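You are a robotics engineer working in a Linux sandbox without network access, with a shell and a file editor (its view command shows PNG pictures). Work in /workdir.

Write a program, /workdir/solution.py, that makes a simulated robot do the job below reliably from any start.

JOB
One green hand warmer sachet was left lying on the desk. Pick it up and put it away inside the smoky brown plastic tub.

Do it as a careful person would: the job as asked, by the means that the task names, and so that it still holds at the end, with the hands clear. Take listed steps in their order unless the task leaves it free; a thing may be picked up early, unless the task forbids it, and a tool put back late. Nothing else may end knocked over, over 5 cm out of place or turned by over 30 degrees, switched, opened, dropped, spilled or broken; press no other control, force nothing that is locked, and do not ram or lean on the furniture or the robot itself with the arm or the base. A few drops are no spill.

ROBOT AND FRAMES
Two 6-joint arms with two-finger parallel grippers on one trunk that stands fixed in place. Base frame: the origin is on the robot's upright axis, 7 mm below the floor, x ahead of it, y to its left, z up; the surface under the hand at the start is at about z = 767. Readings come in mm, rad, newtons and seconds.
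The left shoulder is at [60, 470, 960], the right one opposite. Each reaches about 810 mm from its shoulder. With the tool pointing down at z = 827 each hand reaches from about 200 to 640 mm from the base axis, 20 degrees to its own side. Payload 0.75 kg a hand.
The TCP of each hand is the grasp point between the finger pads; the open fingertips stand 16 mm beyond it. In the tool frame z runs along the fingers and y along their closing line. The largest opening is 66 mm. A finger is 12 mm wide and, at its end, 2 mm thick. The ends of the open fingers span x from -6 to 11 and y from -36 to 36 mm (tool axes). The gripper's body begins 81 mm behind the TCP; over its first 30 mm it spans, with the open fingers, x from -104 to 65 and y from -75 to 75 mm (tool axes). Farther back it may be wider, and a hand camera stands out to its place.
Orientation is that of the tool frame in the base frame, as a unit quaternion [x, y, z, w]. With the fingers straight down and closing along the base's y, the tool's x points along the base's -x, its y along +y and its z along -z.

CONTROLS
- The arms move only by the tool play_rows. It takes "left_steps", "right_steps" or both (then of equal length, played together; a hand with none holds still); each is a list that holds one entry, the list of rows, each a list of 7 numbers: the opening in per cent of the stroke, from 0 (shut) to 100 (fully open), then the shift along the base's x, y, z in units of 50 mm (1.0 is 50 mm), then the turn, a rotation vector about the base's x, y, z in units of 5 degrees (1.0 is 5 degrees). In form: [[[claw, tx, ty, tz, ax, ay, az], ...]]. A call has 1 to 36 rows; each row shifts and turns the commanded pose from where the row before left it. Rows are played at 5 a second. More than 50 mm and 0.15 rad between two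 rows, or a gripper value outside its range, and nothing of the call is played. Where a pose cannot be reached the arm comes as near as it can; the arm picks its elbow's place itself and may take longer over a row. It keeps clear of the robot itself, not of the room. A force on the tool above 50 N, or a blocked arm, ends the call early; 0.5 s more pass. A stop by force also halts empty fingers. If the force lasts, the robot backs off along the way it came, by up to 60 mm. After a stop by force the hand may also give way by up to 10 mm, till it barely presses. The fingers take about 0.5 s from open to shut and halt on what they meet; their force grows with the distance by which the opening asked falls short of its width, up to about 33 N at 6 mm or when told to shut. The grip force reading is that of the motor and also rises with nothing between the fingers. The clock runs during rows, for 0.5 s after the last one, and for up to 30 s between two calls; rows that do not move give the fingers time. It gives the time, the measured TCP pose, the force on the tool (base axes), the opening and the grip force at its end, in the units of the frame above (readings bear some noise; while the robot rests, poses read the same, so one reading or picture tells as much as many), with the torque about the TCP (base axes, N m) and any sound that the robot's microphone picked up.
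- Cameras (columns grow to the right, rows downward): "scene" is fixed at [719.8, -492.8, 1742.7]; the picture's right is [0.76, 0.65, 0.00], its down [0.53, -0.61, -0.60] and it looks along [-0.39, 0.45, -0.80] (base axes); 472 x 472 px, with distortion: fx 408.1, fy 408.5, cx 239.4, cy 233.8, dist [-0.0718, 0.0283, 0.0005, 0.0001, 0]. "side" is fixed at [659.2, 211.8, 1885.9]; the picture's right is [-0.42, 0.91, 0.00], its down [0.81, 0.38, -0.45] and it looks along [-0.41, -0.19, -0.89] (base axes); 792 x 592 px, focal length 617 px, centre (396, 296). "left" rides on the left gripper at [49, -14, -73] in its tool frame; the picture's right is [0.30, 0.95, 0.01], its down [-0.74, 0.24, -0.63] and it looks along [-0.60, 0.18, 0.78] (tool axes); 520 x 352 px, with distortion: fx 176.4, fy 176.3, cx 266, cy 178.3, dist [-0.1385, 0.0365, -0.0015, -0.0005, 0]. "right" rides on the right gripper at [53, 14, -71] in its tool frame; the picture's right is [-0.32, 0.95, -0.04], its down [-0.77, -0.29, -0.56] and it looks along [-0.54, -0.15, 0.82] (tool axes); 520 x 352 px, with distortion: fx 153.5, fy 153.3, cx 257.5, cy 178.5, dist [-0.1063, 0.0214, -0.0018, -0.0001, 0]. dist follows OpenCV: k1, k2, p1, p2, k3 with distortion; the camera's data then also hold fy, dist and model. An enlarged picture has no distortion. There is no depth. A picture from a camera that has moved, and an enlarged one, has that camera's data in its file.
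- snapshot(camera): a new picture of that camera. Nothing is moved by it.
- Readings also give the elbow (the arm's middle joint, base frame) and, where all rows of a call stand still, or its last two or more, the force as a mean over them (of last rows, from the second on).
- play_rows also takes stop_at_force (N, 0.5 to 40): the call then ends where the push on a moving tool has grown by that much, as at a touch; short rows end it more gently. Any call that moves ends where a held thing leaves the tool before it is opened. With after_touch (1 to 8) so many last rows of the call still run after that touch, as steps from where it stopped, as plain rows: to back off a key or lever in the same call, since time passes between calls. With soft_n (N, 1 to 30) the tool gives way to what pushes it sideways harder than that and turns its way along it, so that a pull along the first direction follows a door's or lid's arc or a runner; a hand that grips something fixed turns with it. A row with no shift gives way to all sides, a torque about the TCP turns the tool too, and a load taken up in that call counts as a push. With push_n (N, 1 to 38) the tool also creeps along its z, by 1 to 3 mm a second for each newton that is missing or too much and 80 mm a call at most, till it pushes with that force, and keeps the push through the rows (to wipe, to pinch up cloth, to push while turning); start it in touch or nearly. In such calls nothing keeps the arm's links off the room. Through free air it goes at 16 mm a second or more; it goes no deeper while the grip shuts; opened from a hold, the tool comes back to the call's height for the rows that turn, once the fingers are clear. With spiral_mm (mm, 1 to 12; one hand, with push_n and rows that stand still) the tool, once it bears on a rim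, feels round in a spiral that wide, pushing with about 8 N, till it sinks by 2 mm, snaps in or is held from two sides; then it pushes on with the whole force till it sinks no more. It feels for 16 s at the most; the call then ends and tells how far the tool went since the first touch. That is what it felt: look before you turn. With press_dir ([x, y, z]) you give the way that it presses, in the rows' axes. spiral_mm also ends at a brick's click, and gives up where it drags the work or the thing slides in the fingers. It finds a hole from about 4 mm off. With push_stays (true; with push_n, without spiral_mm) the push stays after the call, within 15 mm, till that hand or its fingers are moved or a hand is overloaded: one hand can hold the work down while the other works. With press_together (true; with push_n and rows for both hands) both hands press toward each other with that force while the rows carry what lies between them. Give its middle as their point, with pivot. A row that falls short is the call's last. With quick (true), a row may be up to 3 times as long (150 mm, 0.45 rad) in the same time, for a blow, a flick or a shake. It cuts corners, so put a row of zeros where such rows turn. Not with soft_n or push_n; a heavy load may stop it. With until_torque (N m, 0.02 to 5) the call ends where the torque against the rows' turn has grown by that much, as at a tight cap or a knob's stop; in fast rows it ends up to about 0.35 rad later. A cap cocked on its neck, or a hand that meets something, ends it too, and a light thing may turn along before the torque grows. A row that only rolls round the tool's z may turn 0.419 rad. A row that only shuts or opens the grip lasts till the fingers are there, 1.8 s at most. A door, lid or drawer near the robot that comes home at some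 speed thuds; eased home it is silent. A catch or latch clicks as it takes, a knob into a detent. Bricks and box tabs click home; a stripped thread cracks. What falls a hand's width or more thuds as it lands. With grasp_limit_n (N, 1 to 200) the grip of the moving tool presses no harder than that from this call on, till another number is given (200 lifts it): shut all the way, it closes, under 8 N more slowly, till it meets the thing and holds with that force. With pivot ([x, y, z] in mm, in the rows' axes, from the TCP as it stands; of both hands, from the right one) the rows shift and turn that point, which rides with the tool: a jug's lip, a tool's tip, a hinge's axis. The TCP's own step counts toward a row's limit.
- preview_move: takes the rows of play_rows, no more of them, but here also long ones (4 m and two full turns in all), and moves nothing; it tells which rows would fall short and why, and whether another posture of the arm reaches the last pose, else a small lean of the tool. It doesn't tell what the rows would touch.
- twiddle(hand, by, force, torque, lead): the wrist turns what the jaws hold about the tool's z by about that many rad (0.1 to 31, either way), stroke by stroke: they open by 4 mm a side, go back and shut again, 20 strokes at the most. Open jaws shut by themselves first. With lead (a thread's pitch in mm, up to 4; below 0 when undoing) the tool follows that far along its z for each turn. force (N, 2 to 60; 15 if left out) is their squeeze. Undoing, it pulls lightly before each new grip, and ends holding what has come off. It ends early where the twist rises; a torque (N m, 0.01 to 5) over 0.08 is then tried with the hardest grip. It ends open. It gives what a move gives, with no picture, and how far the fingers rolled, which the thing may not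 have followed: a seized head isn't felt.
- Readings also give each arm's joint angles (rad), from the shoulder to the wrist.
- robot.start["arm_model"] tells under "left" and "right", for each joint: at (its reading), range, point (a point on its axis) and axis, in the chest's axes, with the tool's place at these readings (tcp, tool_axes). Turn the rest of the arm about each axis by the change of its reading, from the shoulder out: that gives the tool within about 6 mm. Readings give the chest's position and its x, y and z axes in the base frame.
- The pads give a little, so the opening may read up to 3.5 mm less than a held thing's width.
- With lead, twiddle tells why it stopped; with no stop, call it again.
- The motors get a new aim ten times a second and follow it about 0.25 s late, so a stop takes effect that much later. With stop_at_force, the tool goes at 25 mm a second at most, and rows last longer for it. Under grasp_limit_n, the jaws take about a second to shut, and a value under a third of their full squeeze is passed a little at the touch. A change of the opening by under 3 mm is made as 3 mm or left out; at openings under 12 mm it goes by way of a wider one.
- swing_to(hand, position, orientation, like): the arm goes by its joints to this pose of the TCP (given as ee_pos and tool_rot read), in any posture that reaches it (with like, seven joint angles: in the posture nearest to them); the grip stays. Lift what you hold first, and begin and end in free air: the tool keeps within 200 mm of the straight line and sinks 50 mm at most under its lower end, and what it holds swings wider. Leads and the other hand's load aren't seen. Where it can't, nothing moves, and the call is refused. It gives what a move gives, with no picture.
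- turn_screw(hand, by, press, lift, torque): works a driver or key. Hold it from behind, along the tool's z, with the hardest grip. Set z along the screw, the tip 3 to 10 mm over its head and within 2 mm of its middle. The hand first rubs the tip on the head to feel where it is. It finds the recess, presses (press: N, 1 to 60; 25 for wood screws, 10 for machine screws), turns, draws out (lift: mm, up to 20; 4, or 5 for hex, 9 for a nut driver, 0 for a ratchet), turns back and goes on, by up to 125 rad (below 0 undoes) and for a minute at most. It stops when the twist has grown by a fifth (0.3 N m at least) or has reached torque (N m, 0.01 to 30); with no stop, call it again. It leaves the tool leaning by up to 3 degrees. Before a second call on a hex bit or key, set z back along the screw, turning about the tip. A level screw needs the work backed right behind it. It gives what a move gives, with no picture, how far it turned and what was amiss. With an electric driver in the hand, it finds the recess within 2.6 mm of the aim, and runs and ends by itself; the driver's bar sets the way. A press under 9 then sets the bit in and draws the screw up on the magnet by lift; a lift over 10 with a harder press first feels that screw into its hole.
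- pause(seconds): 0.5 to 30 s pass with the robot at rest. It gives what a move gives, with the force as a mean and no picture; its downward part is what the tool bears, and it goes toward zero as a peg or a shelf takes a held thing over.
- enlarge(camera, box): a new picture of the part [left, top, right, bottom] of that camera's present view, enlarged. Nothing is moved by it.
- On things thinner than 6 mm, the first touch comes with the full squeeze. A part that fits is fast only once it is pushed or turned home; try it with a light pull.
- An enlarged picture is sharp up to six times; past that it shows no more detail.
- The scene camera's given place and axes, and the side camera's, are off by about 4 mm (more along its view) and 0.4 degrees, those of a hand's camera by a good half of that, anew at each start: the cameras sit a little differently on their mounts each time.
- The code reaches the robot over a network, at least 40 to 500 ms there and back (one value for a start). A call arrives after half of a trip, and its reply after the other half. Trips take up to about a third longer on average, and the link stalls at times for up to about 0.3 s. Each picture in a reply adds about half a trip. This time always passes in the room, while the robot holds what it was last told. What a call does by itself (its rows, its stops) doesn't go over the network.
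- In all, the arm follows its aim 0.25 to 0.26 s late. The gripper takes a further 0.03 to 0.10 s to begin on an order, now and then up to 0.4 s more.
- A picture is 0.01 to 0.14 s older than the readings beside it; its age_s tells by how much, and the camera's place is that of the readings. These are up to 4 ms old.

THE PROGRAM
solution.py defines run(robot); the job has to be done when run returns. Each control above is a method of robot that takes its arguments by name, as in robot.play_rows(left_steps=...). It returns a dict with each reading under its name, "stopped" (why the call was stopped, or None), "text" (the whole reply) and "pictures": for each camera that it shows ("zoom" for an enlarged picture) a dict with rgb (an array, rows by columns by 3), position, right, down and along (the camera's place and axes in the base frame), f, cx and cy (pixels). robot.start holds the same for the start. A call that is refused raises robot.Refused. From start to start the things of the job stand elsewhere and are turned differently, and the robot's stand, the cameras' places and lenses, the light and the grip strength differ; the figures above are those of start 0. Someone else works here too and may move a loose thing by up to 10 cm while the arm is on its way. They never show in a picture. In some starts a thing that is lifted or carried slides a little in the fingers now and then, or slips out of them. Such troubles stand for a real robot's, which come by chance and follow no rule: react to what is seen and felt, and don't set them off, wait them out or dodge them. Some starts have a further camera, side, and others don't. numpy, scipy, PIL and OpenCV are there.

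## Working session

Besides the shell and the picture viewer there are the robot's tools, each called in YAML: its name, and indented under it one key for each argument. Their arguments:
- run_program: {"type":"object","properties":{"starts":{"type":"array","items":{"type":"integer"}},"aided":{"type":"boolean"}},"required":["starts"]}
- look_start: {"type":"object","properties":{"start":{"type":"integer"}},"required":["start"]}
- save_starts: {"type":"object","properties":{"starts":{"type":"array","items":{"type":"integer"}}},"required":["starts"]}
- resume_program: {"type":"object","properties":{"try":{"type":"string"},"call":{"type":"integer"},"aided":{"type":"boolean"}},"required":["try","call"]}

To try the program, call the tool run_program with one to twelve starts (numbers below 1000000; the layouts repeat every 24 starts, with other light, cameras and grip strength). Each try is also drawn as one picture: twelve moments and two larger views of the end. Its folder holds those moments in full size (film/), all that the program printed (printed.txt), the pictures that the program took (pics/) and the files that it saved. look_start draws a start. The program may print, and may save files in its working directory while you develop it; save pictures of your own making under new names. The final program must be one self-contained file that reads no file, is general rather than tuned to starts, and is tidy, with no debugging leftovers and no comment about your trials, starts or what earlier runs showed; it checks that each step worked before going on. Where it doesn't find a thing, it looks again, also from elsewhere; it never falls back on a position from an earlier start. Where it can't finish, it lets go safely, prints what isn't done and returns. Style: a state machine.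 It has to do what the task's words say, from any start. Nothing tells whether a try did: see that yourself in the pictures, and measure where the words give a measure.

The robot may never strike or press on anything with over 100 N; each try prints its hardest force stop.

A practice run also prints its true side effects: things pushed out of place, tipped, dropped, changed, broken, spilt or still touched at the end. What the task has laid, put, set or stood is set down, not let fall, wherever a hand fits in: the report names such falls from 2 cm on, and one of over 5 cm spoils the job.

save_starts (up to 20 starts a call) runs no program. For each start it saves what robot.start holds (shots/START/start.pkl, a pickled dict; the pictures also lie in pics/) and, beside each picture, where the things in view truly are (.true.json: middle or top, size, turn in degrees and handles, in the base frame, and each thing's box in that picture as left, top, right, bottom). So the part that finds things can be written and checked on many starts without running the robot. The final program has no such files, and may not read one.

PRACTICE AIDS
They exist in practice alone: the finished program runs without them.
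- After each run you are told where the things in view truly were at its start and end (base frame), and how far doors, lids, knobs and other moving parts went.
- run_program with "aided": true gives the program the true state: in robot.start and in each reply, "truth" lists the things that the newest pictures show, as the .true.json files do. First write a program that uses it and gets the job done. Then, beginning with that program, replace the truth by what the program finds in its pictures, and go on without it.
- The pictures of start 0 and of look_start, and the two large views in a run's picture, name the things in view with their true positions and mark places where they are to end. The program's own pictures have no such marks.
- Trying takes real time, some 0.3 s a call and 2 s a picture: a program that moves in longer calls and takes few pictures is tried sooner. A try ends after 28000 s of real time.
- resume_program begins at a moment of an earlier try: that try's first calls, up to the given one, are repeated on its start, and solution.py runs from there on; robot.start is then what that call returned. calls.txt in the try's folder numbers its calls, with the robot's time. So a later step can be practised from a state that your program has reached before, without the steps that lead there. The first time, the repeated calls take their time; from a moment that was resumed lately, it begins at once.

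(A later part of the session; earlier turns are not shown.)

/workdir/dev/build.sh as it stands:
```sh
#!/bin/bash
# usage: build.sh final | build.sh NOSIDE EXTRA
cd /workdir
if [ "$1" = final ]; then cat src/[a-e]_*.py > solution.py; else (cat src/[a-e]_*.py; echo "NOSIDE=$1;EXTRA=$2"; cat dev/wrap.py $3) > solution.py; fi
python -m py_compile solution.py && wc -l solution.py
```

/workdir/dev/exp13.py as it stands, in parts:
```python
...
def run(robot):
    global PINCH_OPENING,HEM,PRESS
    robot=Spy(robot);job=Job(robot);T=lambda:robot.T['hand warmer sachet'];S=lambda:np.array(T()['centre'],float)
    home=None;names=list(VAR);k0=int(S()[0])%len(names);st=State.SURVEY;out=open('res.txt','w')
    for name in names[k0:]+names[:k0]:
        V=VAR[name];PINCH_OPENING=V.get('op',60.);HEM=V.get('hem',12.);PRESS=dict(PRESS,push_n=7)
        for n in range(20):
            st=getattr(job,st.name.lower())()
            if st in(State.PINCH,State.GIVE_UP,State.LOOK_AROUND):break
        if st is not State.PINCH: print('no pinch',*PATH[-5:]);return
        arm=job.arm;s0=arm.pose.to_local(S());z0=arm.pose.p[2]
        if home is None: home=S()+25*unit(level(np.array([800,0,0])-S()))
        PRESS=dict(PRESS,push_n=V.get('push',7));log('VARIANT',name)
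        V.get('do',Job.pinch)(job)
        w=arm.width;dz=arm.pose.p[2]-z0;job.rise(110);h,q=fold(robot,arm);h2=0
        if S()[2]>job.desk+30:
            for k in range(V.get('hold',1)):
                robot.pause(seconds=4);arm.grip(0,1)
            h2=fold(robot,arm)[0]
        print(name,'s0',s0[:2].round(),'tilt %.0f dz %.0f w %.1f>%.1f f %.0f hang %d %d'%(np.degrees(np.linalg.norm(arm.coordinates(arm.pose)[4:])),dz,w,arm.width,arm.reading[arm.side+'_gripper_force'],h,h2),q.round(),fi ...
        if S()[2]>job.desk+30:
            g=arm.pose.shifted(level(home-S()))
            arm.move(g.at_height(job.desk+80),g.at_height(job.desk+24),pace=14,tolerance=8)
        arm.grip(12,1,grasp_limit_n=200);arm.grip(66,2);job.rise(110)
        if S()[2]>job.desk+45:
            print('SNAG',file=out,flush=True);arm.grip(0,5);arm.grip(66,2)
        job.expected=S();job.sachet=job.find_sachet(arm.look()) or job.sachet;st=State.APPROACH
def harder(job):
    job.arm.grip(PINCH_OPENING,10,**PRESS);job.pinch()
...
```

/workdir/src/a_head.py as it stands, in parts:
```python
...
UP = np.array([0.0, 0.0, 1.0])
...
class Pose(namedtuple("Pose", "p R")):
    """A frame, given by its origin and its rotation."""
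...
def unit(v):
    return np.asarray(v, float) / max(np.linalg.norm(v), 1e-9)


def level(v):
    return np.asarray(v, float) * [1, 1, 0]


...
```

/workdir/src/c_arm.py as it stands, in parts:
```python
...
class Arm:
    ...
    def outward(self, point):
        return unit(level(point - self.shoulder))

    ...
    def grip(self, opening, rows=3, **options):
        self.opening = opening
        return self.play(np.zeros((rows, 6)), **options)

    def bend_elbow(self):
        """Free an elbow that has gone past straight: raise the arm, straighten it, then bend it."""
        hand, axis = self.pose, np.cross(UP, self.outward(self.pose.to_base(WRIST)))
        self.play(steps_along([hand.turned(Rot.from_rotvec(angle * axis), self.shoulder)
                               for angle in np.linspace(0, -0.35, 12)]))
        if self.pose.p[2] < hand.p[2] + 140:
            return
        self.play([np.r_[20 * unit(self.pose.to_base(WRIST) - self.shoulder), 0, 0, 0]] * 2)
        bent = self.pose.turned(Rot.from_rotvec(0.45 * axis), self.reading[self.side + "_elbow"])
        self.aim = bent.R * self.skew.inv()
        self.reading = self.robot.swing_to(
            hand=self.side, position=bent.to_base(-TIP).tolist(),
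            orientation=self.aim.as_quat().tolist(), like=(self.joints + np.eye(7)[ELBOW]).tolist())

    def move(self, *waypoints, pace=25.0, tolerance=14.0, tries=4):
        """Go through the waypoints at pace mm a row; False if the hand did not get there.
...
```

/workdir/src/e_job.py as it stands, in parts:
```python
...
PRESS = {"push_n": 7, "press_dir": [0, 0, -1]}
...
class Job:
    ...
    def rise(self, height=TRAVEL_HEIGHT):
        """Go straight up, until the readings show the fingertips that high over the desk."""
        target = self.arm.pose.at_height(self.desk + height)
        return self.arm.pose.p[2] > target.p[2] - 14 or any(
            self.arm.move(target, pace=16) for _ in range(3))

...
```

```bash
cd /workdir && sed -i 's/Rot.from_rotvec(0.45 \* axis)/Rot.from_rotvec(0.42 * axis)/; s/hand.p\[2\] + 140/hand.p[2] + 150/' src/c_arm.py && python - <<'EOF'
s=open('dev/exp13.py').read()
s=s[:s.index('def harder')]
s=s.replace("for name in names[k0:]+names[:k0]:","for name in (names[k0:]+names[:k0])*REPS:")
s=s.replace("home=S()+25*unit(level(np.array([800,0,0])-S()))","home=S()+(15 if S()[0]<560 else 0)*unit(level(np.array([800,0,0])-S()))")
s=s.replace('''            for k in range(V.get('hold',1)):
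                robot.pause(seconds=4);arm.grip(0,1)
''','''            top=arm.pose
            for k in range(4):
                arm.move(Pose(top.p+(1-k%2)*90*UP,Rot.from_rotvec((1-k%2)*.4*np.cross(arm.outward(top.p),UP))*top.R),pace=16);robot.pause(seconds=1.5)
            arm.grip(arm.opening,1)
''')
s=s.replace("w=arm.width;dz=","w=arm.width;f0=arm.reading[arm.side+'_gripper_force'];dz=")
s=s.replace("'s0',s0[:2].round(),'tilt %.0f dz %.0f w %.1f>%.1f f %.0f hang %d %d'","'t%.0f w %.1f>%.1f f %.1f>%.1f hang %d %d'").replace("dz,w,arm.width,arm","w,arm.width,f0,arm").replace(",q.round(),file",",file")
s=s.replace("job.rise(110)\n        if S()[2]>job.desk+45","job.rise(110)\n        if S()[2]>job.desk+35")
s+='''
def gap(g,lim):
    def f(job):
        job.arm.grip(12,2,grasp_limit_n=200,**PRESS);job.arm.grip(g,3,grasp_limit_n=lim,**PRESS)
    return f
def direct(g):
    def f(job): job.arm.grip(g,3,grasp_limit_n=200,**PRESS);job.arm.grip(g,1,**PRESS)
    return f
VAR=dict(op66=dict(op=66.),g8=dict(op=66.,do=gap(8,200)),g5=dict(op=66.,do=gap(5,6)),g3=dict(op=66.,do=gap(2.5,6)),d6=dict(op=66.,do=direct(6)),lim3=dict(op=66.,do=gap(0,3)))
REPS=2
'''
open('dev/exp16.py','w').write(s)
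EOF
dev/build.sh 1 0 dev/exp16.py
```

```text
1063 solution.py
```

run_program:
  starts: [322,323,125,315,319,312]
  aided: true

```text
start 322: the program ran to its end; ended at 408 s after 214 calls; force stops 0; side effects: warmer was dropped, not set down; hand warmer sachet was let fall 6 cm into its place; picture: runs/044_start322/film.png
truly, at the start (base frame, mm): hand warmer sachet middle [520.0, -122.0, 758.0], turned -169.0 degrees; smoky brown tub middle [446.0, 72.0, 816.0], turned -139.0 degrees
truly, at the end (base frame, mm): hand warmer sachet middle [570.0, -168.0, 759.0]; smoky brown tub middle [446.0, 72.0, 816.0], turned -139.0 degrees
truly, parts that move: side unit top drawer slides from 0 (shut) to 360 (open) mm: 0 at the start, 0 to 0 on the way, 0 at the end; side unit middle drawer slides from 0 (shut) to 360 (open) mm: 0 at the start, 0 to 0 on the way, 0 at the end; desk fan speed dial turns from 0 (shut) to 120 (open) degrees: 0 at the start, 0 to 0 on the way, 0 at the end; desk fan vanes turns from 0 (shut) to 180 (open) degrees: 0 at the start, 0 to 0 on the way, 0 at the end
no pinch ali ! bac sur !

start 323: the program ran to its end; ended at 756 s after 405 calls; force stops 0; side effects: none; picture: runs/044_start323/film.png
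truly, at the start (base frame, mm): hand warmer sachet middle [496.0, -67.0, 767.0], turned -53.0 degrees; smoky brown tub middle [415.0, 89.0, 825.0], turned 32.0 degrees
truly, at the end (base frame, mm): hand warmer sachet middle [513.0, -54.0, 769.0]; smoky brown tub middle [415.0, 89.0, 825.0], turned 32.0 degrees; mug middle [681.0, 81.0, 811.0], turned -160.0 degrees; side unit top drawer middle [580.0, 21.0, 623.0], slid to 0.0 (shut 0.0, open 360.0); water bottle middle [766.0, 182.0, 870.0], turned -61.0 degrees; lid middle [766.0, 182.0, 974.0], turned -61.0 degrees
truly, parts that move: side unit top drawer slides from 0 (shut) to 360 (open) mm: 0 at the start, 0 to 0 on the way, 0 at the end; side unit middle drawer slides from 0 (shut) to 360 (open) mm: 0 at the start, 0 to 0 on the way, 0 at the end; kitchen scale tare button slides from 0 (shut) to 2 (open) mm: -0 at the start, -0 to -0 on the way, -0 at the end; desk fan speed dial turns from 0 (shut) to 120 (open) degrees: 0 at the start, 0 to 0 on the way, 0 at the end

start 125: the program ran to its end; ended at 640 s after 327 calls; force stops 0; side effects: warmer was dropped, not set down; hand warmer sachet was let fall 8 cm into its place; picture: runs/044_start125/film.png
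truly, at the start (base frame, mm): hand warmer sachet middle [615.0, -165.0, 772.0], turned -166.0 degrees; smoky brown tub middle [418.0, -29.0, 830.0], turned -134.0 degrees
truly, at the end (base frame, mm): hand warmer sachet middle [612.0, -165.0, 782.0]; smoky brown tub middle [418.0, -29.0, 830.0], turned -134.0 degrees
truly, parts that move: side unit top drawer slides from 0 (shut) to 360 (open) mm: 0 at the start, 0 to 0 on the way, 0 at the end; desk fan speed dial turns from 0 (shut) to 120 (open) degrees: 0 at the start, 0 to 0 on the way, 0 at the end; side unit middle drawer slides from 0 (shut) to 360 (open) mm: 0 at the start, 0 to 0 on the way, 0 at the end; desk fan vanes turns from 0 (shut) to 180 (open) degrees: 0 at the start, 0 to 0 on the way, 0 at the end
no pinch ali ! bac sur !

start 315: the program ran to its end; ended at 705 s after 376 calls; force stops 0; side effects: warmer was dropped, not set down; hand warmer sachet was let fall 14 cm into its place; picture: runs/044_start315/film.png
truly, at the start (base frame, mm): hand warmer sachet middle [489.0, -124.0, 761.0], turned 141.0 degrees; smoky brown tub middle [353.0, 34.0, 819.0], turned 139.0 degrees
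truly, at the end (base frame, mm): hand warmer sachet middle [516.0, -114.0, 766.0]; smoky brown tub middle [353.0, 34.0, 819.0], turned 139.0 degrees; mug middle [743.0, 24.0, 805.0], turned -62.0 degrees; side unit top drawer middle [560.0, 9.0, 617.0], slid to 0.0 (shut 0.0, open 360.0); water bottle middle [757.0, 201.0, 864.0], turned -71.0 degrees; lid middle [757.0, 201.0, 968.0], turned -71.0 degrees; desk fan speed dial middle [937.0, -21.0, 805.0], turned to 0.0 degrees (shut 0.0, open 120.0)
truly, parts that move: side unit top drawer slides from 0 (shut) to 360 (open) mm: 0 at the start, 0 to 0 on the way, 0 at the end; desk fan speed dial turns from 0 (shut) to 120 (open) degrees: 0 at the start, 0 to 0 on the way, 0 at the end; side unit middle drawer slides from 0 (shut) to 360 (open) mm: 0 at the start, 0 to 0 on the way, 0 at the end; desk fan vanes turns from 0 (shut) to 180 (open) degrees: 0 at the start, 0 to 0 on the way, 0 at the end

start 319: the program ran to its end; ended at 768 s after 589 calls; force stops 0; side effects: the hand isn't clear of warmer; picture: runs/044_start319/film.png
truly, at the start (base frame, mm): hand warmer sachet middle [542.0, -62.0, 762.0], turned -27.0 degrees; smoky brown tub middle [351.0, 49.0, 820.0], turned 135.0 degrees
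truly, at the end (base frame, mm): hand warmer sachet middle [571.0, -59.0, 778.0]; smoky brown tub middle [351.0, 49.0, 820.0], turned 135.0 degrees; mug middle [694.0, 67.0, 806.0], turned -70.0 degrees; water bottle middle [804.0, 95.0, 865.0], turned -18.0 degrees; lid middle [804.0, 95.0, 969.0], turned -18.0 degrees; desk fan speed dial middle [947.0, -4.0, 806.0], turned to 0.0 degrees (shut 0.0, open 120.0); side unit middle drawer middle [527.0, -18.0, 427.0], slid to 58.6 (shut 0.0, open 360.0); desk fan middle [998.0, 45.0, 958.0], turned -46.0 degrees; desk lamp switch middle [753.0, 341.0, 780.0], slid to -0.0 (shut 0.0, open 2.0); desk lamp middle [669.0, 325.0, 986.0], turned -46.0 degrees
truly, parts that move: side unit top drawer slides from 0 (shut) to 360 (open) mm: 0 at the start, 0 to 0 on the way, 0 at the end; desk fan speed dial turns from 0 (shut) to 120 (open) degrees: 0 at the start, 0 to 0 on the way, 0 at the end; side unit middle drawer slides from 0 (shut) to 360 (open) mm: 58.6 at the start, 58.6 to 58.6 on the way, 58.6 at the end; desk fan vanes turns from 0 (shut) to 180 (open) degrees: 0 at the start, 0 to 0 on the way, 0 at the end; desk lamp switch slides from 0 (shut) to 2 (open) mm: -0 at the start, -0 to -0 on the way, -0 at the end
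no pinch ali tou ali tou ali

start 312: the program ran to its end; ended at 425 s after 299 calls; force stops 0; side effects: warmer was dropped, not set down; hand warmer sachet was let fall 19 cm into its place; picture: runs/044_start312/film.png
truly, at the start (base frame, mm): hand warmer sachet middle [446.0, -417.0, 771.0], turned 78.0 degrees; smoky brown tub middle [368.0, -215.0, 828.0], turned -160.0 degrees
truly, at the end (base frame, mm): hand warmer sachet middle [368.0, -417.0, 773.0]; smoky brown tub middle [368.0, -215.0, 828.0], turned -160.0 degrees; mug middle [633.0, -405.0, 815.0], turned 175.0 degrees; water bottle middle [782.0, -346.0, 874.0], turned -47.0 degrees; lid middle [782.0, -346.0, 977.0], turned -47.0 degrees; desk fan speed dial middle [757.0, -623.0, 814.0], turned to 0.0 degrees (shut 0.0, open 120.0)
truly, parts that move: side unit top drawer slides from 0 (shut) to 360 (open) mm: 0 at the start, 0 to 0 on the way, 0 at the end; desk fan speed dial turns from 0 (shut) to 120 (open) degrees: 0 at the start, 0 to 0 on the way, 0 at the end; desk fan vanes turns from 0 (shut) to 180 (open) degrees: 0 at the start, 0 to 0 on the way, 0 at the end; side unit middle drawer slides from 0 (shut) to 360 (open) mm: 27.5 at the start, 27.5 to 27.5 on the way, 27.5 at the end; desk lamp switch slides from 0 (shut) to 2 (open) mm: -0 at the start, -0 to -0 on the way, -0 at the end
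```

```bash
cd /workdir && for f in runs/044_*/res.txt; do s=$(echo $f | sed 's/.*start//; s/.res.txt//'); tr '\n' '|' < $f | sed 's/|SNAG/ SNAG/g' | tr '|' '\n' | sed "s/^/$s /"; done | sort -k2,2 -s
```

```text
125 d6 t17 w 6.6>5.6 f 2.6>0.1 hang 127 0
125 d6 t33 w 6.9>15.5 f 11.7>0.8 hang 13 19
312 d6 t2 w 7.2>6.4 f 7.5>0.0 hang 110 0
312 d6 t10 w 12.2>6.7 f 2.3>1.9 hang 23 24
315 d6 t15 w 7.4>6.6 f 4.1>1.2 hang 14 19
315 d6 t16 w 6.7>5.6 f 14.6>1.2 hang 14 15
319 d6 t31 w 5.6>5.9 f 2.0>1.9 hang 16 16
319 d6 t33 w 6.6>6.3 f 3.7>2.2 hang 10 11
322 d6 t14 w 6.4>6.0 f 1.6>1.2 hang 21 24
323 d6 t6 w 6.2>5.9 f 2.1>1.6 hang 28 28
323 d6 t17 w 6.5>6.5 f 0.0>1.0 hang 25 25
125 g3 t20 w 3.0>2.6 f 9.9>1.2 hang 33 34
125 g3 t27 w 13.2>14.2 f 7.2>7.3 hang 8 9
312 g3 t5 w 8.4>1.7 f 8.3>0.1 hang 113 0
312 g3 t31 w 3.2>2.3 f 3.8>0.8 hang 31 31
315 g3 t15 w 4.5>2.4 f 3.8>2.6 hang 26 26
315 g3 t22 w 14.1>4.0 f 7.5>3.4 hang 14 18
319 g3 t33 w 4.5>3.1 f 3.0>5.5 hang 20 21
319 g3 t44 w 5.2>4.5 f 5.6>3.6 hang 9 8
322 g3 t16 w 13.1>2.1 f 6.5>0.0 hang 125 0
323 g3 t17 w 10.8>3.4 f 4.4>3.0 hang 26 26
323 g3 t17 w 3.1>3.1 f 2.3>2.8 hang 24 24
125 g5 t16 w 7.6>6.6 f 7.5>4.7 hang 4 3
312 g5 t5 w 7.5>4.6 f 7.1>0.1 hang 110 0
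312 g5 t5 w 6.1>4.9 f 3.8>0.0 hang 124 0
315 g5 t15 w 16.2>4.5 f 7.4>0.0 hang 3 109
315 g5 t11 w 13.1>5.1 f 4.4>0.0 hang 17 114
319 g5 t33 w 12.6>4.9 f 5.1>2.8 hang 18 18
319 g5 t32 w 10.8>10.1 f 6.0>3.5 hang 17 18
322 g5 t11 w 9.9>6.2 f 4.4>5.5 hang 8 9
323 g5 t13 w 6.2>4.7 f 3.6>1.4 hang 30 30
323 g5 t16 w 6.8>5.6 f 5.1>1.6 hang 24 25
125 g8 t20 w 8.6>8.2 f 11.1>8.9 hang 11 10
312 g8 t16 w 8.4>7.8 f 2.7>1.8 hang 25 25
312 g8 t15 w 8.1>7.0 f 5.5>2.1 hang 20 20
315 g8 t23 w 5.4>7.7 f 13.7>1.1 hang 18 21 SNAG
315 g8 t16 w 12.2>9.9 f 17.0>7.5 hang 7 7
319 g8 t27 w 4.2>8.0 f 4.4>1.2 hang 14 14
322 g8 t17 w 7.6>6.7 f 3.2>0.9 hang 20 21
323 g8 t13 w 9.6>7.8 f 5.5>0.9 hang 25 26
323 g8 t13 w 9.0>7.4 f 3.5>0.7 hang 31 31
125 lim3 t12 w 4.6>5.3 f 10.5>1.6 hang 14 15 SNAG
125 lim3 t30 w 14.2>15.5 f 4.5>4.6 hang 8 9
312 lim3 t5 w 6.1>5.5 f 4.2>2.2 hang 20 20
312 lim3 t11 w 12.5>0.0 f 3.8>26.0 hang 47 128
315 lim3 t10 w 3.4>3.4 f 10.5>3.0 hang 21 22
315 lim3 t10 w 12.3>1.9 f 2.6>11.9 hang 14 19
319 lim3 t35 w 2.1>2.4 f 5.5>3.6 hang 18 17
319 lim3 t32 w 6.6>1.8 f 2.2>15.6 hang 8 7
322 lim3 t12 w 7.8>8.1 f 4.6>1.9 hang 19 19
323 lim3 t12 w 12.4>1.9 f 2.2>3.1 hang 23 23
323 lim3 t18 w 10.8>2.2 f 2.9>2.8 hang 25 25
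125 op66 t18 w 13.9>0.0 f 6.6>21.3 hang 24 118
125 op66 t28 w 11.6>5.0 f 3.6>8.3 hang 7 6
312 op66 t15 w 3.8>0.0 f 5.1>23.9 hang 113 0
312 op66 t8 w 10.4>2.0 f 6.1>8.0 hang 33 33
315 op66 t11 w 0.0>0.0 f 21.8>16.1 hang 114 0
315 op66 t9 w 15.7>14.9 f 8.6>5.7 hang 19 19
319 op66 t32 w 1.4>2.1 f 20.9>6.5 hang 18 17
322 op66 t13 w 9.2>1.8 f 7.0>5.8 hang 24 20 SNAG
323 op66 t18 w 9.9>1.9 f 4.0>6.9 hang 24 23
323 op66 t13 w 1.6>1.9 f 20.7>6.8 hang 24 24
```

```bash
cd /workdir; ls; ls dev src; wc -l src/*; cat src/a_head.py src/e_job.py
```

```text
__pycache__
dev
pics
runs
shots
solution.py
src
start0
dev:
build.sh
caltub.py
col.py
consist.py
data.py
distr.py
evalv.py
exp1.py
exp10.py
exp11.py
exp12.py
exp13.py
exp14.py
exp15.py
exp16.py
exp2.py
exp2b.py
exp3.py
exp4.py
exp5.py
exp6.py
exp7.py
exp8.py
exp9.py
holds.py
lib0.py
m.png
m1.png
m2.png
m3.png
m4.png
mc.py
mont.py
moves.py
mr.py
ortho.py
plan0.py
plan1.py
plan2.py
planall.py
res.py
showfit.py
shrink.py
spy.py
sq
src_old
tunefoot.py
wrap.py
x_fault.py
x_tilt.py

src:
a_head.py
b_vision.py
c_arm.py
d_plan.py
e_job.py
   82 src/a_head.py
  249 src/b_vision.py
  188 src/c_arm.py
  116 src/d_plan.py
  324 src/e_job.py
  959 total
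"""Put the green hand warmer sachet into the smoky brown tub.

The sachet is wider than the gripper but soft, so a fold of it is pinched up. It is
carried hanging, and lowered onto the tub's floor before the fingers open.
Lengths are in mm, in the base frame unless said otherwise.
"""
from collections import Counter, namedtuple
from enum import Enum

import cv2
import numpy as np
from scipy.spatial.transform import Rotation as Rot

UP = np.array([0.0, 0.0, 1.0])
DESK_GUESS = 760.0                  # a desk's usual height; replaced by touch
SACHET_SIZE = (118.0, 82.0)
SACHET_THICKNESS = 4.0              # as pressed by the fingertips
TUB_HEIGHT = 122.0
TUB_RIM = (116.0, 77.0, 26.0)       # half length, half width, corner radius
TUB_MOUTH = (110.0, 72.0, 22.0)
TUB_FOOT = (92.0, 54.0, 18.0)
TUB_HANDLES = (127.0, 42.0, 4.0)


# ---------------------------------------------------------------- geometry

class Pose(namedtuple("Pose", "p R")):
    """A frame, given by its origin and its rotation."""

    def to_base(self, points):
        return self.R.apply(points) + self.p

    def to_local(self, points):
        return self.R.inv().apply(np.asarray(points) - self.p)

    def shifted(self, step):
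        return Pose(self.p + step, self.R)

    def at_height(self, z):
        return Pose(np.r_[self.p[:2], z], self.R)

    def turned(self, turn, pivot):
        return Pose(pivot + turn.apply(self.p - pivot), turn * self.R)


def unit(v):
    return np.asarray(v, float) / max(np.linalg.norm(v), 1e-9)


def level(v):
    return np.asarray(v, float) * [1, 1, 0]


def about_z(angle):
    return Rot.from_rotvec(np.multiply.outer(angle, UP))


def heading(v):
    return np.arctan2(v[1], v[0])


def grid(*axes):
    return np.stack(np.meshgrid(*axes, indexing="ij"), -1).reshape(-1, len(axes)).astype(float)


def rounded_outline(half_length, half_width, radius):
    a = np.radians(np.add.outer([0, 90, 180, 270], np.linspace(0.1, 89.9, 7))).ravel()
    ring = np.c_[np.cos(a), np.sin(a)]
    return np.sign(ring) * [half_length - radius, half_width - radius] + radius * ring


def rounded_distance(x, y, half_length, half_width, radius):
    """Signed distance from a rounded rectangle, negative inside."""
    qx, qy = abs(x) - half_length + radius, abs(y) - half_width + radius
    outside = np.hypot(np.maximum(qx, 0), np.maximum(qy, 0))
    return outside + np.minimum(np.maximum(qx, qy), 0) - radius


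def hull(points):
    """Convex hull of 2-D points, counter-clockwise."""
    return cv2.convexHull(np.ascontiguousarray(points, np.float32))[:, 0]



# ----------------------------------------------------------- state machine

State = Enum("State", "SURVEY LOOK_AROUND CHOOSE_ARM APPROACH ALIGN TOUCH PINCH LIFT "
                      "CARRY AIM ENTER LOWER RELEASE DRAW_OUT VERIFY BACK_OFF GIVE_UP DONE")
PATIENCE = {State.SURVEY: 14, State.LOOK_AROUND: 6, State.APPROACH: 16, State.TOUCH: 14,
            State.PINCH: 8, State.CARRY: 7, State.RELEASE: 6, State.VERIFY: 4}
LOOKOUTS = ((0, 220), (50, 380), (25, 290))     # bearing and distance from each shoulder
PRESS = {"push_n": 7, "press_dir": [0, 0, -1]}
HOLD_FORCE = 6
TUB_FOUND = 0.25            # least score of a tub that is searched for
TUB_SEEN = 0.15             # and of one where it is expected, half hidden by the hand
ROUGH = (9, 9, 4, 0.06, 0.06, 0.12)     # doubt of the tub's pose from the hand: shift and turn
FINE = (3, 3, 2, 0.018, 0.018, 0.022)
CAUTION = 0.003
HIGHEST_RELEASE = 100.0
TRAVEL_HEIGHT = 210.0       # of the fingertips over the desk: the hanging sachet clears the rim


class Job:
    """What is known so far, and one method for each state that returns the next state."""

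    def __init__(self, robot):
        self.robot = robot
        self.arms = [Arm(robot, side) for side in ("right", "left")]
        self.cameras = [name for name in ("scene", "side") if name in robot.start["pictures"]]
        self.visits = Counter()
        self.desk = DESK_GUESS
        self.sachet = self.expected = self.tub = self.grasp = self.place = None
        self.sightings = {}     # of the tub, by fixed camera
        self.missed_ends = []
        self.trouble = "it could not be taken hold of"

    def run(self):
        state = State.SURVEY
        while state is not State.DONE:
            self.visits[state] += 1
            if self.visits[state] > PATIENCE.get(state, 50):
                state = State.GIVE_UP
            try:
                state = getattr(self, state.name.lower())()
            except self.robot.Refused as refusal:
                self.trouble = f"the robot refused a call ({refusal})"
                state = State.GIVE_UP if state is State.BACK_OFF else State.BACK_OFF

    # What the states share

    def fail(self, trouble, then=State.BACK_OFF):
        self.trouble = trouble
        return then

    def look(self, camera):
        return View(self.robot.snapshot(camera=camera)["pictures"][camera])

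    def fixed_views(self):
        return {camera: self.look(camera) for camera in self.cameras}

    def find_sachet(self, *views, anywhere=False):
        return likeliest_sachet(views, self.desk + SACHET_THICKNESS, self.expected, anywhere)

    def find_tub(self, views):
        """Search the views, given by camera, for the tub; False if none shows it."""
        found = {camera: search_tub(view, self.desk) for camera, view in views.items()}
        best = max(found.values(), key=lambda sighting: sighting.score)
        self.sightings = {camera: tub for camera, (tub, score) in found.items()
                          if camera in self.cameras and score >= TUB_FOUND
                          and np.linalg.norm(tub.p - best.pose.p) < 40}
        if best.score >= TUB_FOUND:
            self.tub = best.pose
        return best.score >= TUB_FOUND

    def tub_moved(self, *hand_views):
        seen = [(self.look(camera), tub) for camera, tub in self.sightings.items()]
        seen += [(view, self.tub) for view in hand_views]
        return bool(seen) and tub_has_moved(seen)

    def sight_tub(self, view, spread):
        """Fit the tub in the hand's view and true up the hand by it; False if it is not there."""
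        tub, score = fit_tub(view, self.tub, self.arm.pose.p, spread, CAUTION)
        if score >= TUB_SEEN:
            self.tub = self.arm.true_up(tub, view)
        return score >= TUB_SEEN

    def holding(self):
        return self.arm.opening == 0 and self.arm.width > 0.3

    def rise(self, height=TRAVEL_HEIGHT):
        """Go straight up, until the readings show the fingertips that high over the desk."""
        target = self.arm.pose.at_height(self.desk + height)
        return self.arm.pose.p[2] > target.p[2] - 14 or any(
            self.arm.move(target, pace=16) for _ in range(3))

    def bring(self, then, *waypoints, pace=10):
        """Move the held sachet; give the state that follows."""
        if self.arm.move(*waypoints, pace=pace) and self.holding():
            return then
        return self.fail("the way into the tub is blocked" if self.holding()
                         else "the sachet slipped out of the fingers")

    # The states

    def survey(self):
        """Find the sachet and the tub, with the hands' cameras where the fixed ones do not."""
        views = self.fixed_views()
        self.sachet = self.find_sachet(*views.values(), anywhere=True)
        tub_found = self.find_tub(views)
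        if not (self.sachet and tub_found):
            views = {arm.side: arm.look() for arm in self.arms}
            self.sachet = self.sachet or self.find_sachet(*views.values(), anywhere=True)
            tub_found = tub_found or self.find_tub(views)
        if not (self.sachet and tub_found):
            return self.fail(f"the {'sachet' if tub_found else 'tub'} was not found",
                             State.LOOK_AROUND)
        self.expected = self.sachet.centre
        return State.CHOOSE_ARM

    def look_around(self):
        """Take the hands elsewhere, which uncovers the desk and gives their cameras new views."""
        lookout = LOOKOUTS[(self.visits[State.LOOK_AROUND] - 1) % len(LOOKOUTS)]
        for arm in self.arms:
            arm.stand_by(*lookout)
        return State.SURVEY

    def choose_arm(self):
        """Give the job to the arm that does it best, and draw the other one back."""
        put_away, best = lies_in(self.tub, self.sachet), NO_PLAN
        for arm in self.arms:
            place, cost = plan_place(arm, self.tub)
            if place and not put_away:
                cost += plan_grasp(arm, self.sachet, self.tub, place, self.missed_ends).cost
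            if cost < best.cost:
                best = Plan((arm, place), cost)
        if best is NO_PLAN:
            return self.fail("neither arm can get at both sachet and tub", State.LOOK_AROUND)
        self.arm, self.place = best.choice
        for arm in self.arms:
            if arm is not self.arm:
                arm.stand_by()
        return State.VERIFY if put_away else State.APPROACH

    def approach(self):
        """Bring the hand's camera over the sachet."""
        arm = self.arm
        self.grasp = plan_grasp(arm, self.sachet, self.tub, self.place, self.missed_ends).choice
        if self.grasp is None:
            return self.fail("the sachet lies out of reach")
        near, arm.opening = viewpoint(self.grasp.pose), PINCH_OPENING
        if not arm.move(near.at_height(self.desk + TRAVEL_HEIGHT), near, tolerance=20):
            return self.fail("the way to the sachet is blocked")
        return State.ALIGN

    def align(self):
        """Bring the fingertips to just over the sachet, looking again after each move."""
        arm = self.arm
        for _ in range(3):
            patch, planned = self.find_sachet(arm.look()), self.grasp
            if patch is None or self.tub_moved():
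                return self.fail("the sachet or the tub did not stay in place")
            self.sachet = patch.matched_to(self.sachet)
            self.expected = self.sachet.centre
            self.grasp = grasp_on(arm, self.sachet, planned.pose.R, planned.end)
            shift = np.linalg.norm(level(self.grasp.pose.p - planned.pose.p))
            if shift + abs(self.grasp.shortfall - planned.shortfall) > 24:
                return State.CHOOSE_ARM if self.rise(TUB_HEIGHT + 50) else State.BACK_OFF
            target = self.grasp.pose.shifted(20 * UP)
            error = arm.pose.p - target.p
            if abs(error @ self.grasp.end) < 5 and np.linalg.norm(error) < 14:
                break
            if not arm.move(target.shifted(28 * UP), target, pace=10):
                return self.fail("the way to the sachet is blocked")
        return State.TOUCH

    def touch(self):
        """Sink until the fingertips bear, and see that both stand on the sachet."""
        arm = self.arm
        for attempt in range(6):
            height = arm.pose.p[2]
            arm.grip(PINCH_OPENING, 5, **PRESS)
            if arm.pose.p[2] < self.desk - 30:
                return self.fail("nothing was felt under the sachet")
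            if attempt and height - arm.pose.p[2] < 1.2:
                break
        if arm.pose.p[2] > self.desk + 30:
            return self.fail("the hand bears on something beside the sachet")
        self.desk = arm.pose.p[2] - SACHET_THICKNESS
        patch = self.find_sachet(arm.look())
        tips = arm.pose.to_base(np.outer([-0.5, 0.5], [0, PINCH_OPENING, 0]))
        if patch and (patch.depths(tips).min() > 2
                      or np.linalg.norm(patch.centre - arm.pose.p) < 15):
            return State.PINCH
        self.rise(70)
        return State.ALIGN

    def pinch(self):
        """Gather a fold firmly, then hold it lightly: a hard grip squeezes it out."""
        arm = self.arm
        arm.grip(12, 2, grasp_limit_n=200, **PRESS)
        for _ in range(3):
            width = arm.width
            arm.grip(0, 3, grasp_limit_n=HOLD_FORCE, **PRESS)
            if arm.width < 5 or width - arm.width < 0.5:
                break
        return State.LIFT

    def lift(self):
        """Lift until the sachet clears the rim, and make sure that it has come along."""
        if self.holding() and self.rise() and self.holding():
            return State.CARRY
        self.missed_ends.append(self.grasp.end)
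        return self.fail("the sachet did not stay in the fingers")

    def carry(self):
        """See where the tub stands now and take the sachet over it."""
        arm = self.arm
        if self.visits[State.CARRY] > 1 or self.tub_moved():
            self.find_tub({arm.side: arm.look(), **self.fixed_views()})
            self.place = plan_place(arm, self.tub).choice
        if self.place is None:
            return self.fail("the tub stands out of reach")
        self.tub = self.tub.at_height(self.desk)
        return self.bring(State.AIM, self.place.at_height(self.desk + TRAVEL_HEIGHT), pace=18)

    def aim(self):
        """Measure the tub from the hand, and bring the fingertips down to the rim."""
        view = self.arm.look()
        if not self.sight_tub(view, ROUGH):
            return self.fail("the tub was not seen under the hand")
        self.place = plan_place(self.arm, self.tub, self.place, 8).choice
        if self.place is None or self.tub_moved(view):
            return self.fail("the tub did not stay in place")
        rim = self.place.at_height(max(self.desk + TUB_HEIGHT + 10, self.place.p[2]))
        return self.bring(State.ENTER, rim.shifted(55 * UP), rim, pace=12)

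    def enter(self):
        """Measure the tub again from close by, and go half way down."""
        view = self.arm.look()
        self.sight_tub(view, FINE)
        self.place = plan_place(self.arm, self.tub, self.place, 3).choice or self.place
        if self.tub_moved(view):
            return self.fail("the tub did not stay in place")
        if self.place.p[2] > self.desk + HIGHEST_RELEASE:
            return self.fail("the tub's floor is out of reach")
        half = (self.arm.pose.p[2] - self.place.p[2]) / 2 * UP
        return self.bring(State.LOWER, self.place.shifted(1.6 * half), self.place.shifted(half))

    def lower(self):
        """Sink until the sachet rests on the tub's floor, without bearing down on the tub."""
        if self.tub_moved():
            return self.fail("the tub did not stay in place")
        self.arm.move(self.place, pace=8, tolerance=6, tries=2)
        if np.linalg.norm(self.arm.pose.p - self.place.p) > 20:
            return self.fail("the hand did not get down into the tub")
        return State.RELEASE

    def release(self):
        """Open by degrees, so that the sachet unfolds where it rests."""
        for opening in (12, 20, 28, RELEASE_OPENING):
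            self.arm.grip(opening, 1, grasp_limit_n=200)
        self.expected = self.tub.p
        return State.DRAW_OUT

    def draw_out(self):
        """Leave the tub, unless the sachet still follows a finger: then squeeze it off."""
        arm = self.arm
        self.rise(self.place.p[2] - self.desk + 50)
        before = arm.look()
        arm.grip(14, 1)
        if green_shift(before, arm.look()) > 0.2:
            arm.move(self.place.shifted(12 * UP), pace=8)
            arm.grip(0, 5)
            return self.fail("the sachet is caught on a finger", State.RELEASE)
        arm.opening = RELEASE_OPENING
        return State.VERIFY if self.rise() else self.fail("the hand did not get out of the tub")

    def verify(self):
        """Look into the tub from above, then take the hand away."""
        arm = self.arm
        arm.move(self.place.at_height(self.desk + TRAVEL_HEIGHT + 20))
        view = arm.look()
        patch = self.find_sachet(view)
        tub, score = fit_tub(view, self.tub, arm.pose.p, ROUGH, CAUTION)
        arm.stand_by()
        if not (score >= TUB_SEEN and patch and lies_in(tub, patch)):
            return self.fail("the sachet was not seen in the tub", State.SURVEY)
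        print("Done: the sachet lies in the tub.")
        return State.DONE

    def back_off(self):
        """Get clear of everything; go on with the sachet in the hand, or look for it anew."""
        arm = self.arm
        if not self.holding():
            if arm.opening == 0:
                self.expected = arm.pose.p
            arm.grip(RELEASE_OPENING, 2, grasp_limit_n=200)
        if not self.rise():
            return self.fail("the hand is stuck", State.GIVE_UP)
        arm.skew = Rot.identity()
        if self.holding():
            return State.CARRY
        arm.stand_by()
        return State.SURVEY

    def give_up(self):
        """Lay a held sachet back where it was, take the hand away and say what is not done."""
        print(f"Not done: the sachet is not known to be in the tub; {self.trouble}.")
        arm = self.arm
        try:
            if self.holding() and self.rise():
                back = self.grasp.pose.at_height(self.desk + SET_DOWN_HEIGHT)
                while tub_clearance(self.tub, back.to_base(arm.body(RELEASE_OPENING))) < 15:
                    back = back.shifted(5 * unit(level(back.p - self.tub.p)))
                arm.move(back.at_height(self.desk + TRAVEL_HEIGHT), back, pace=14)
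            arm.grip(RELEASE_OPENING, 4, grasp_limit_n=200)
            if self.rise():
                arm.stand_by()
        except self.robot.Refused as refusal:
            print(f"The hand could not be taken away: {refusal}")
        return State.DONE


def run(robot):
    Job(robot).run()
```

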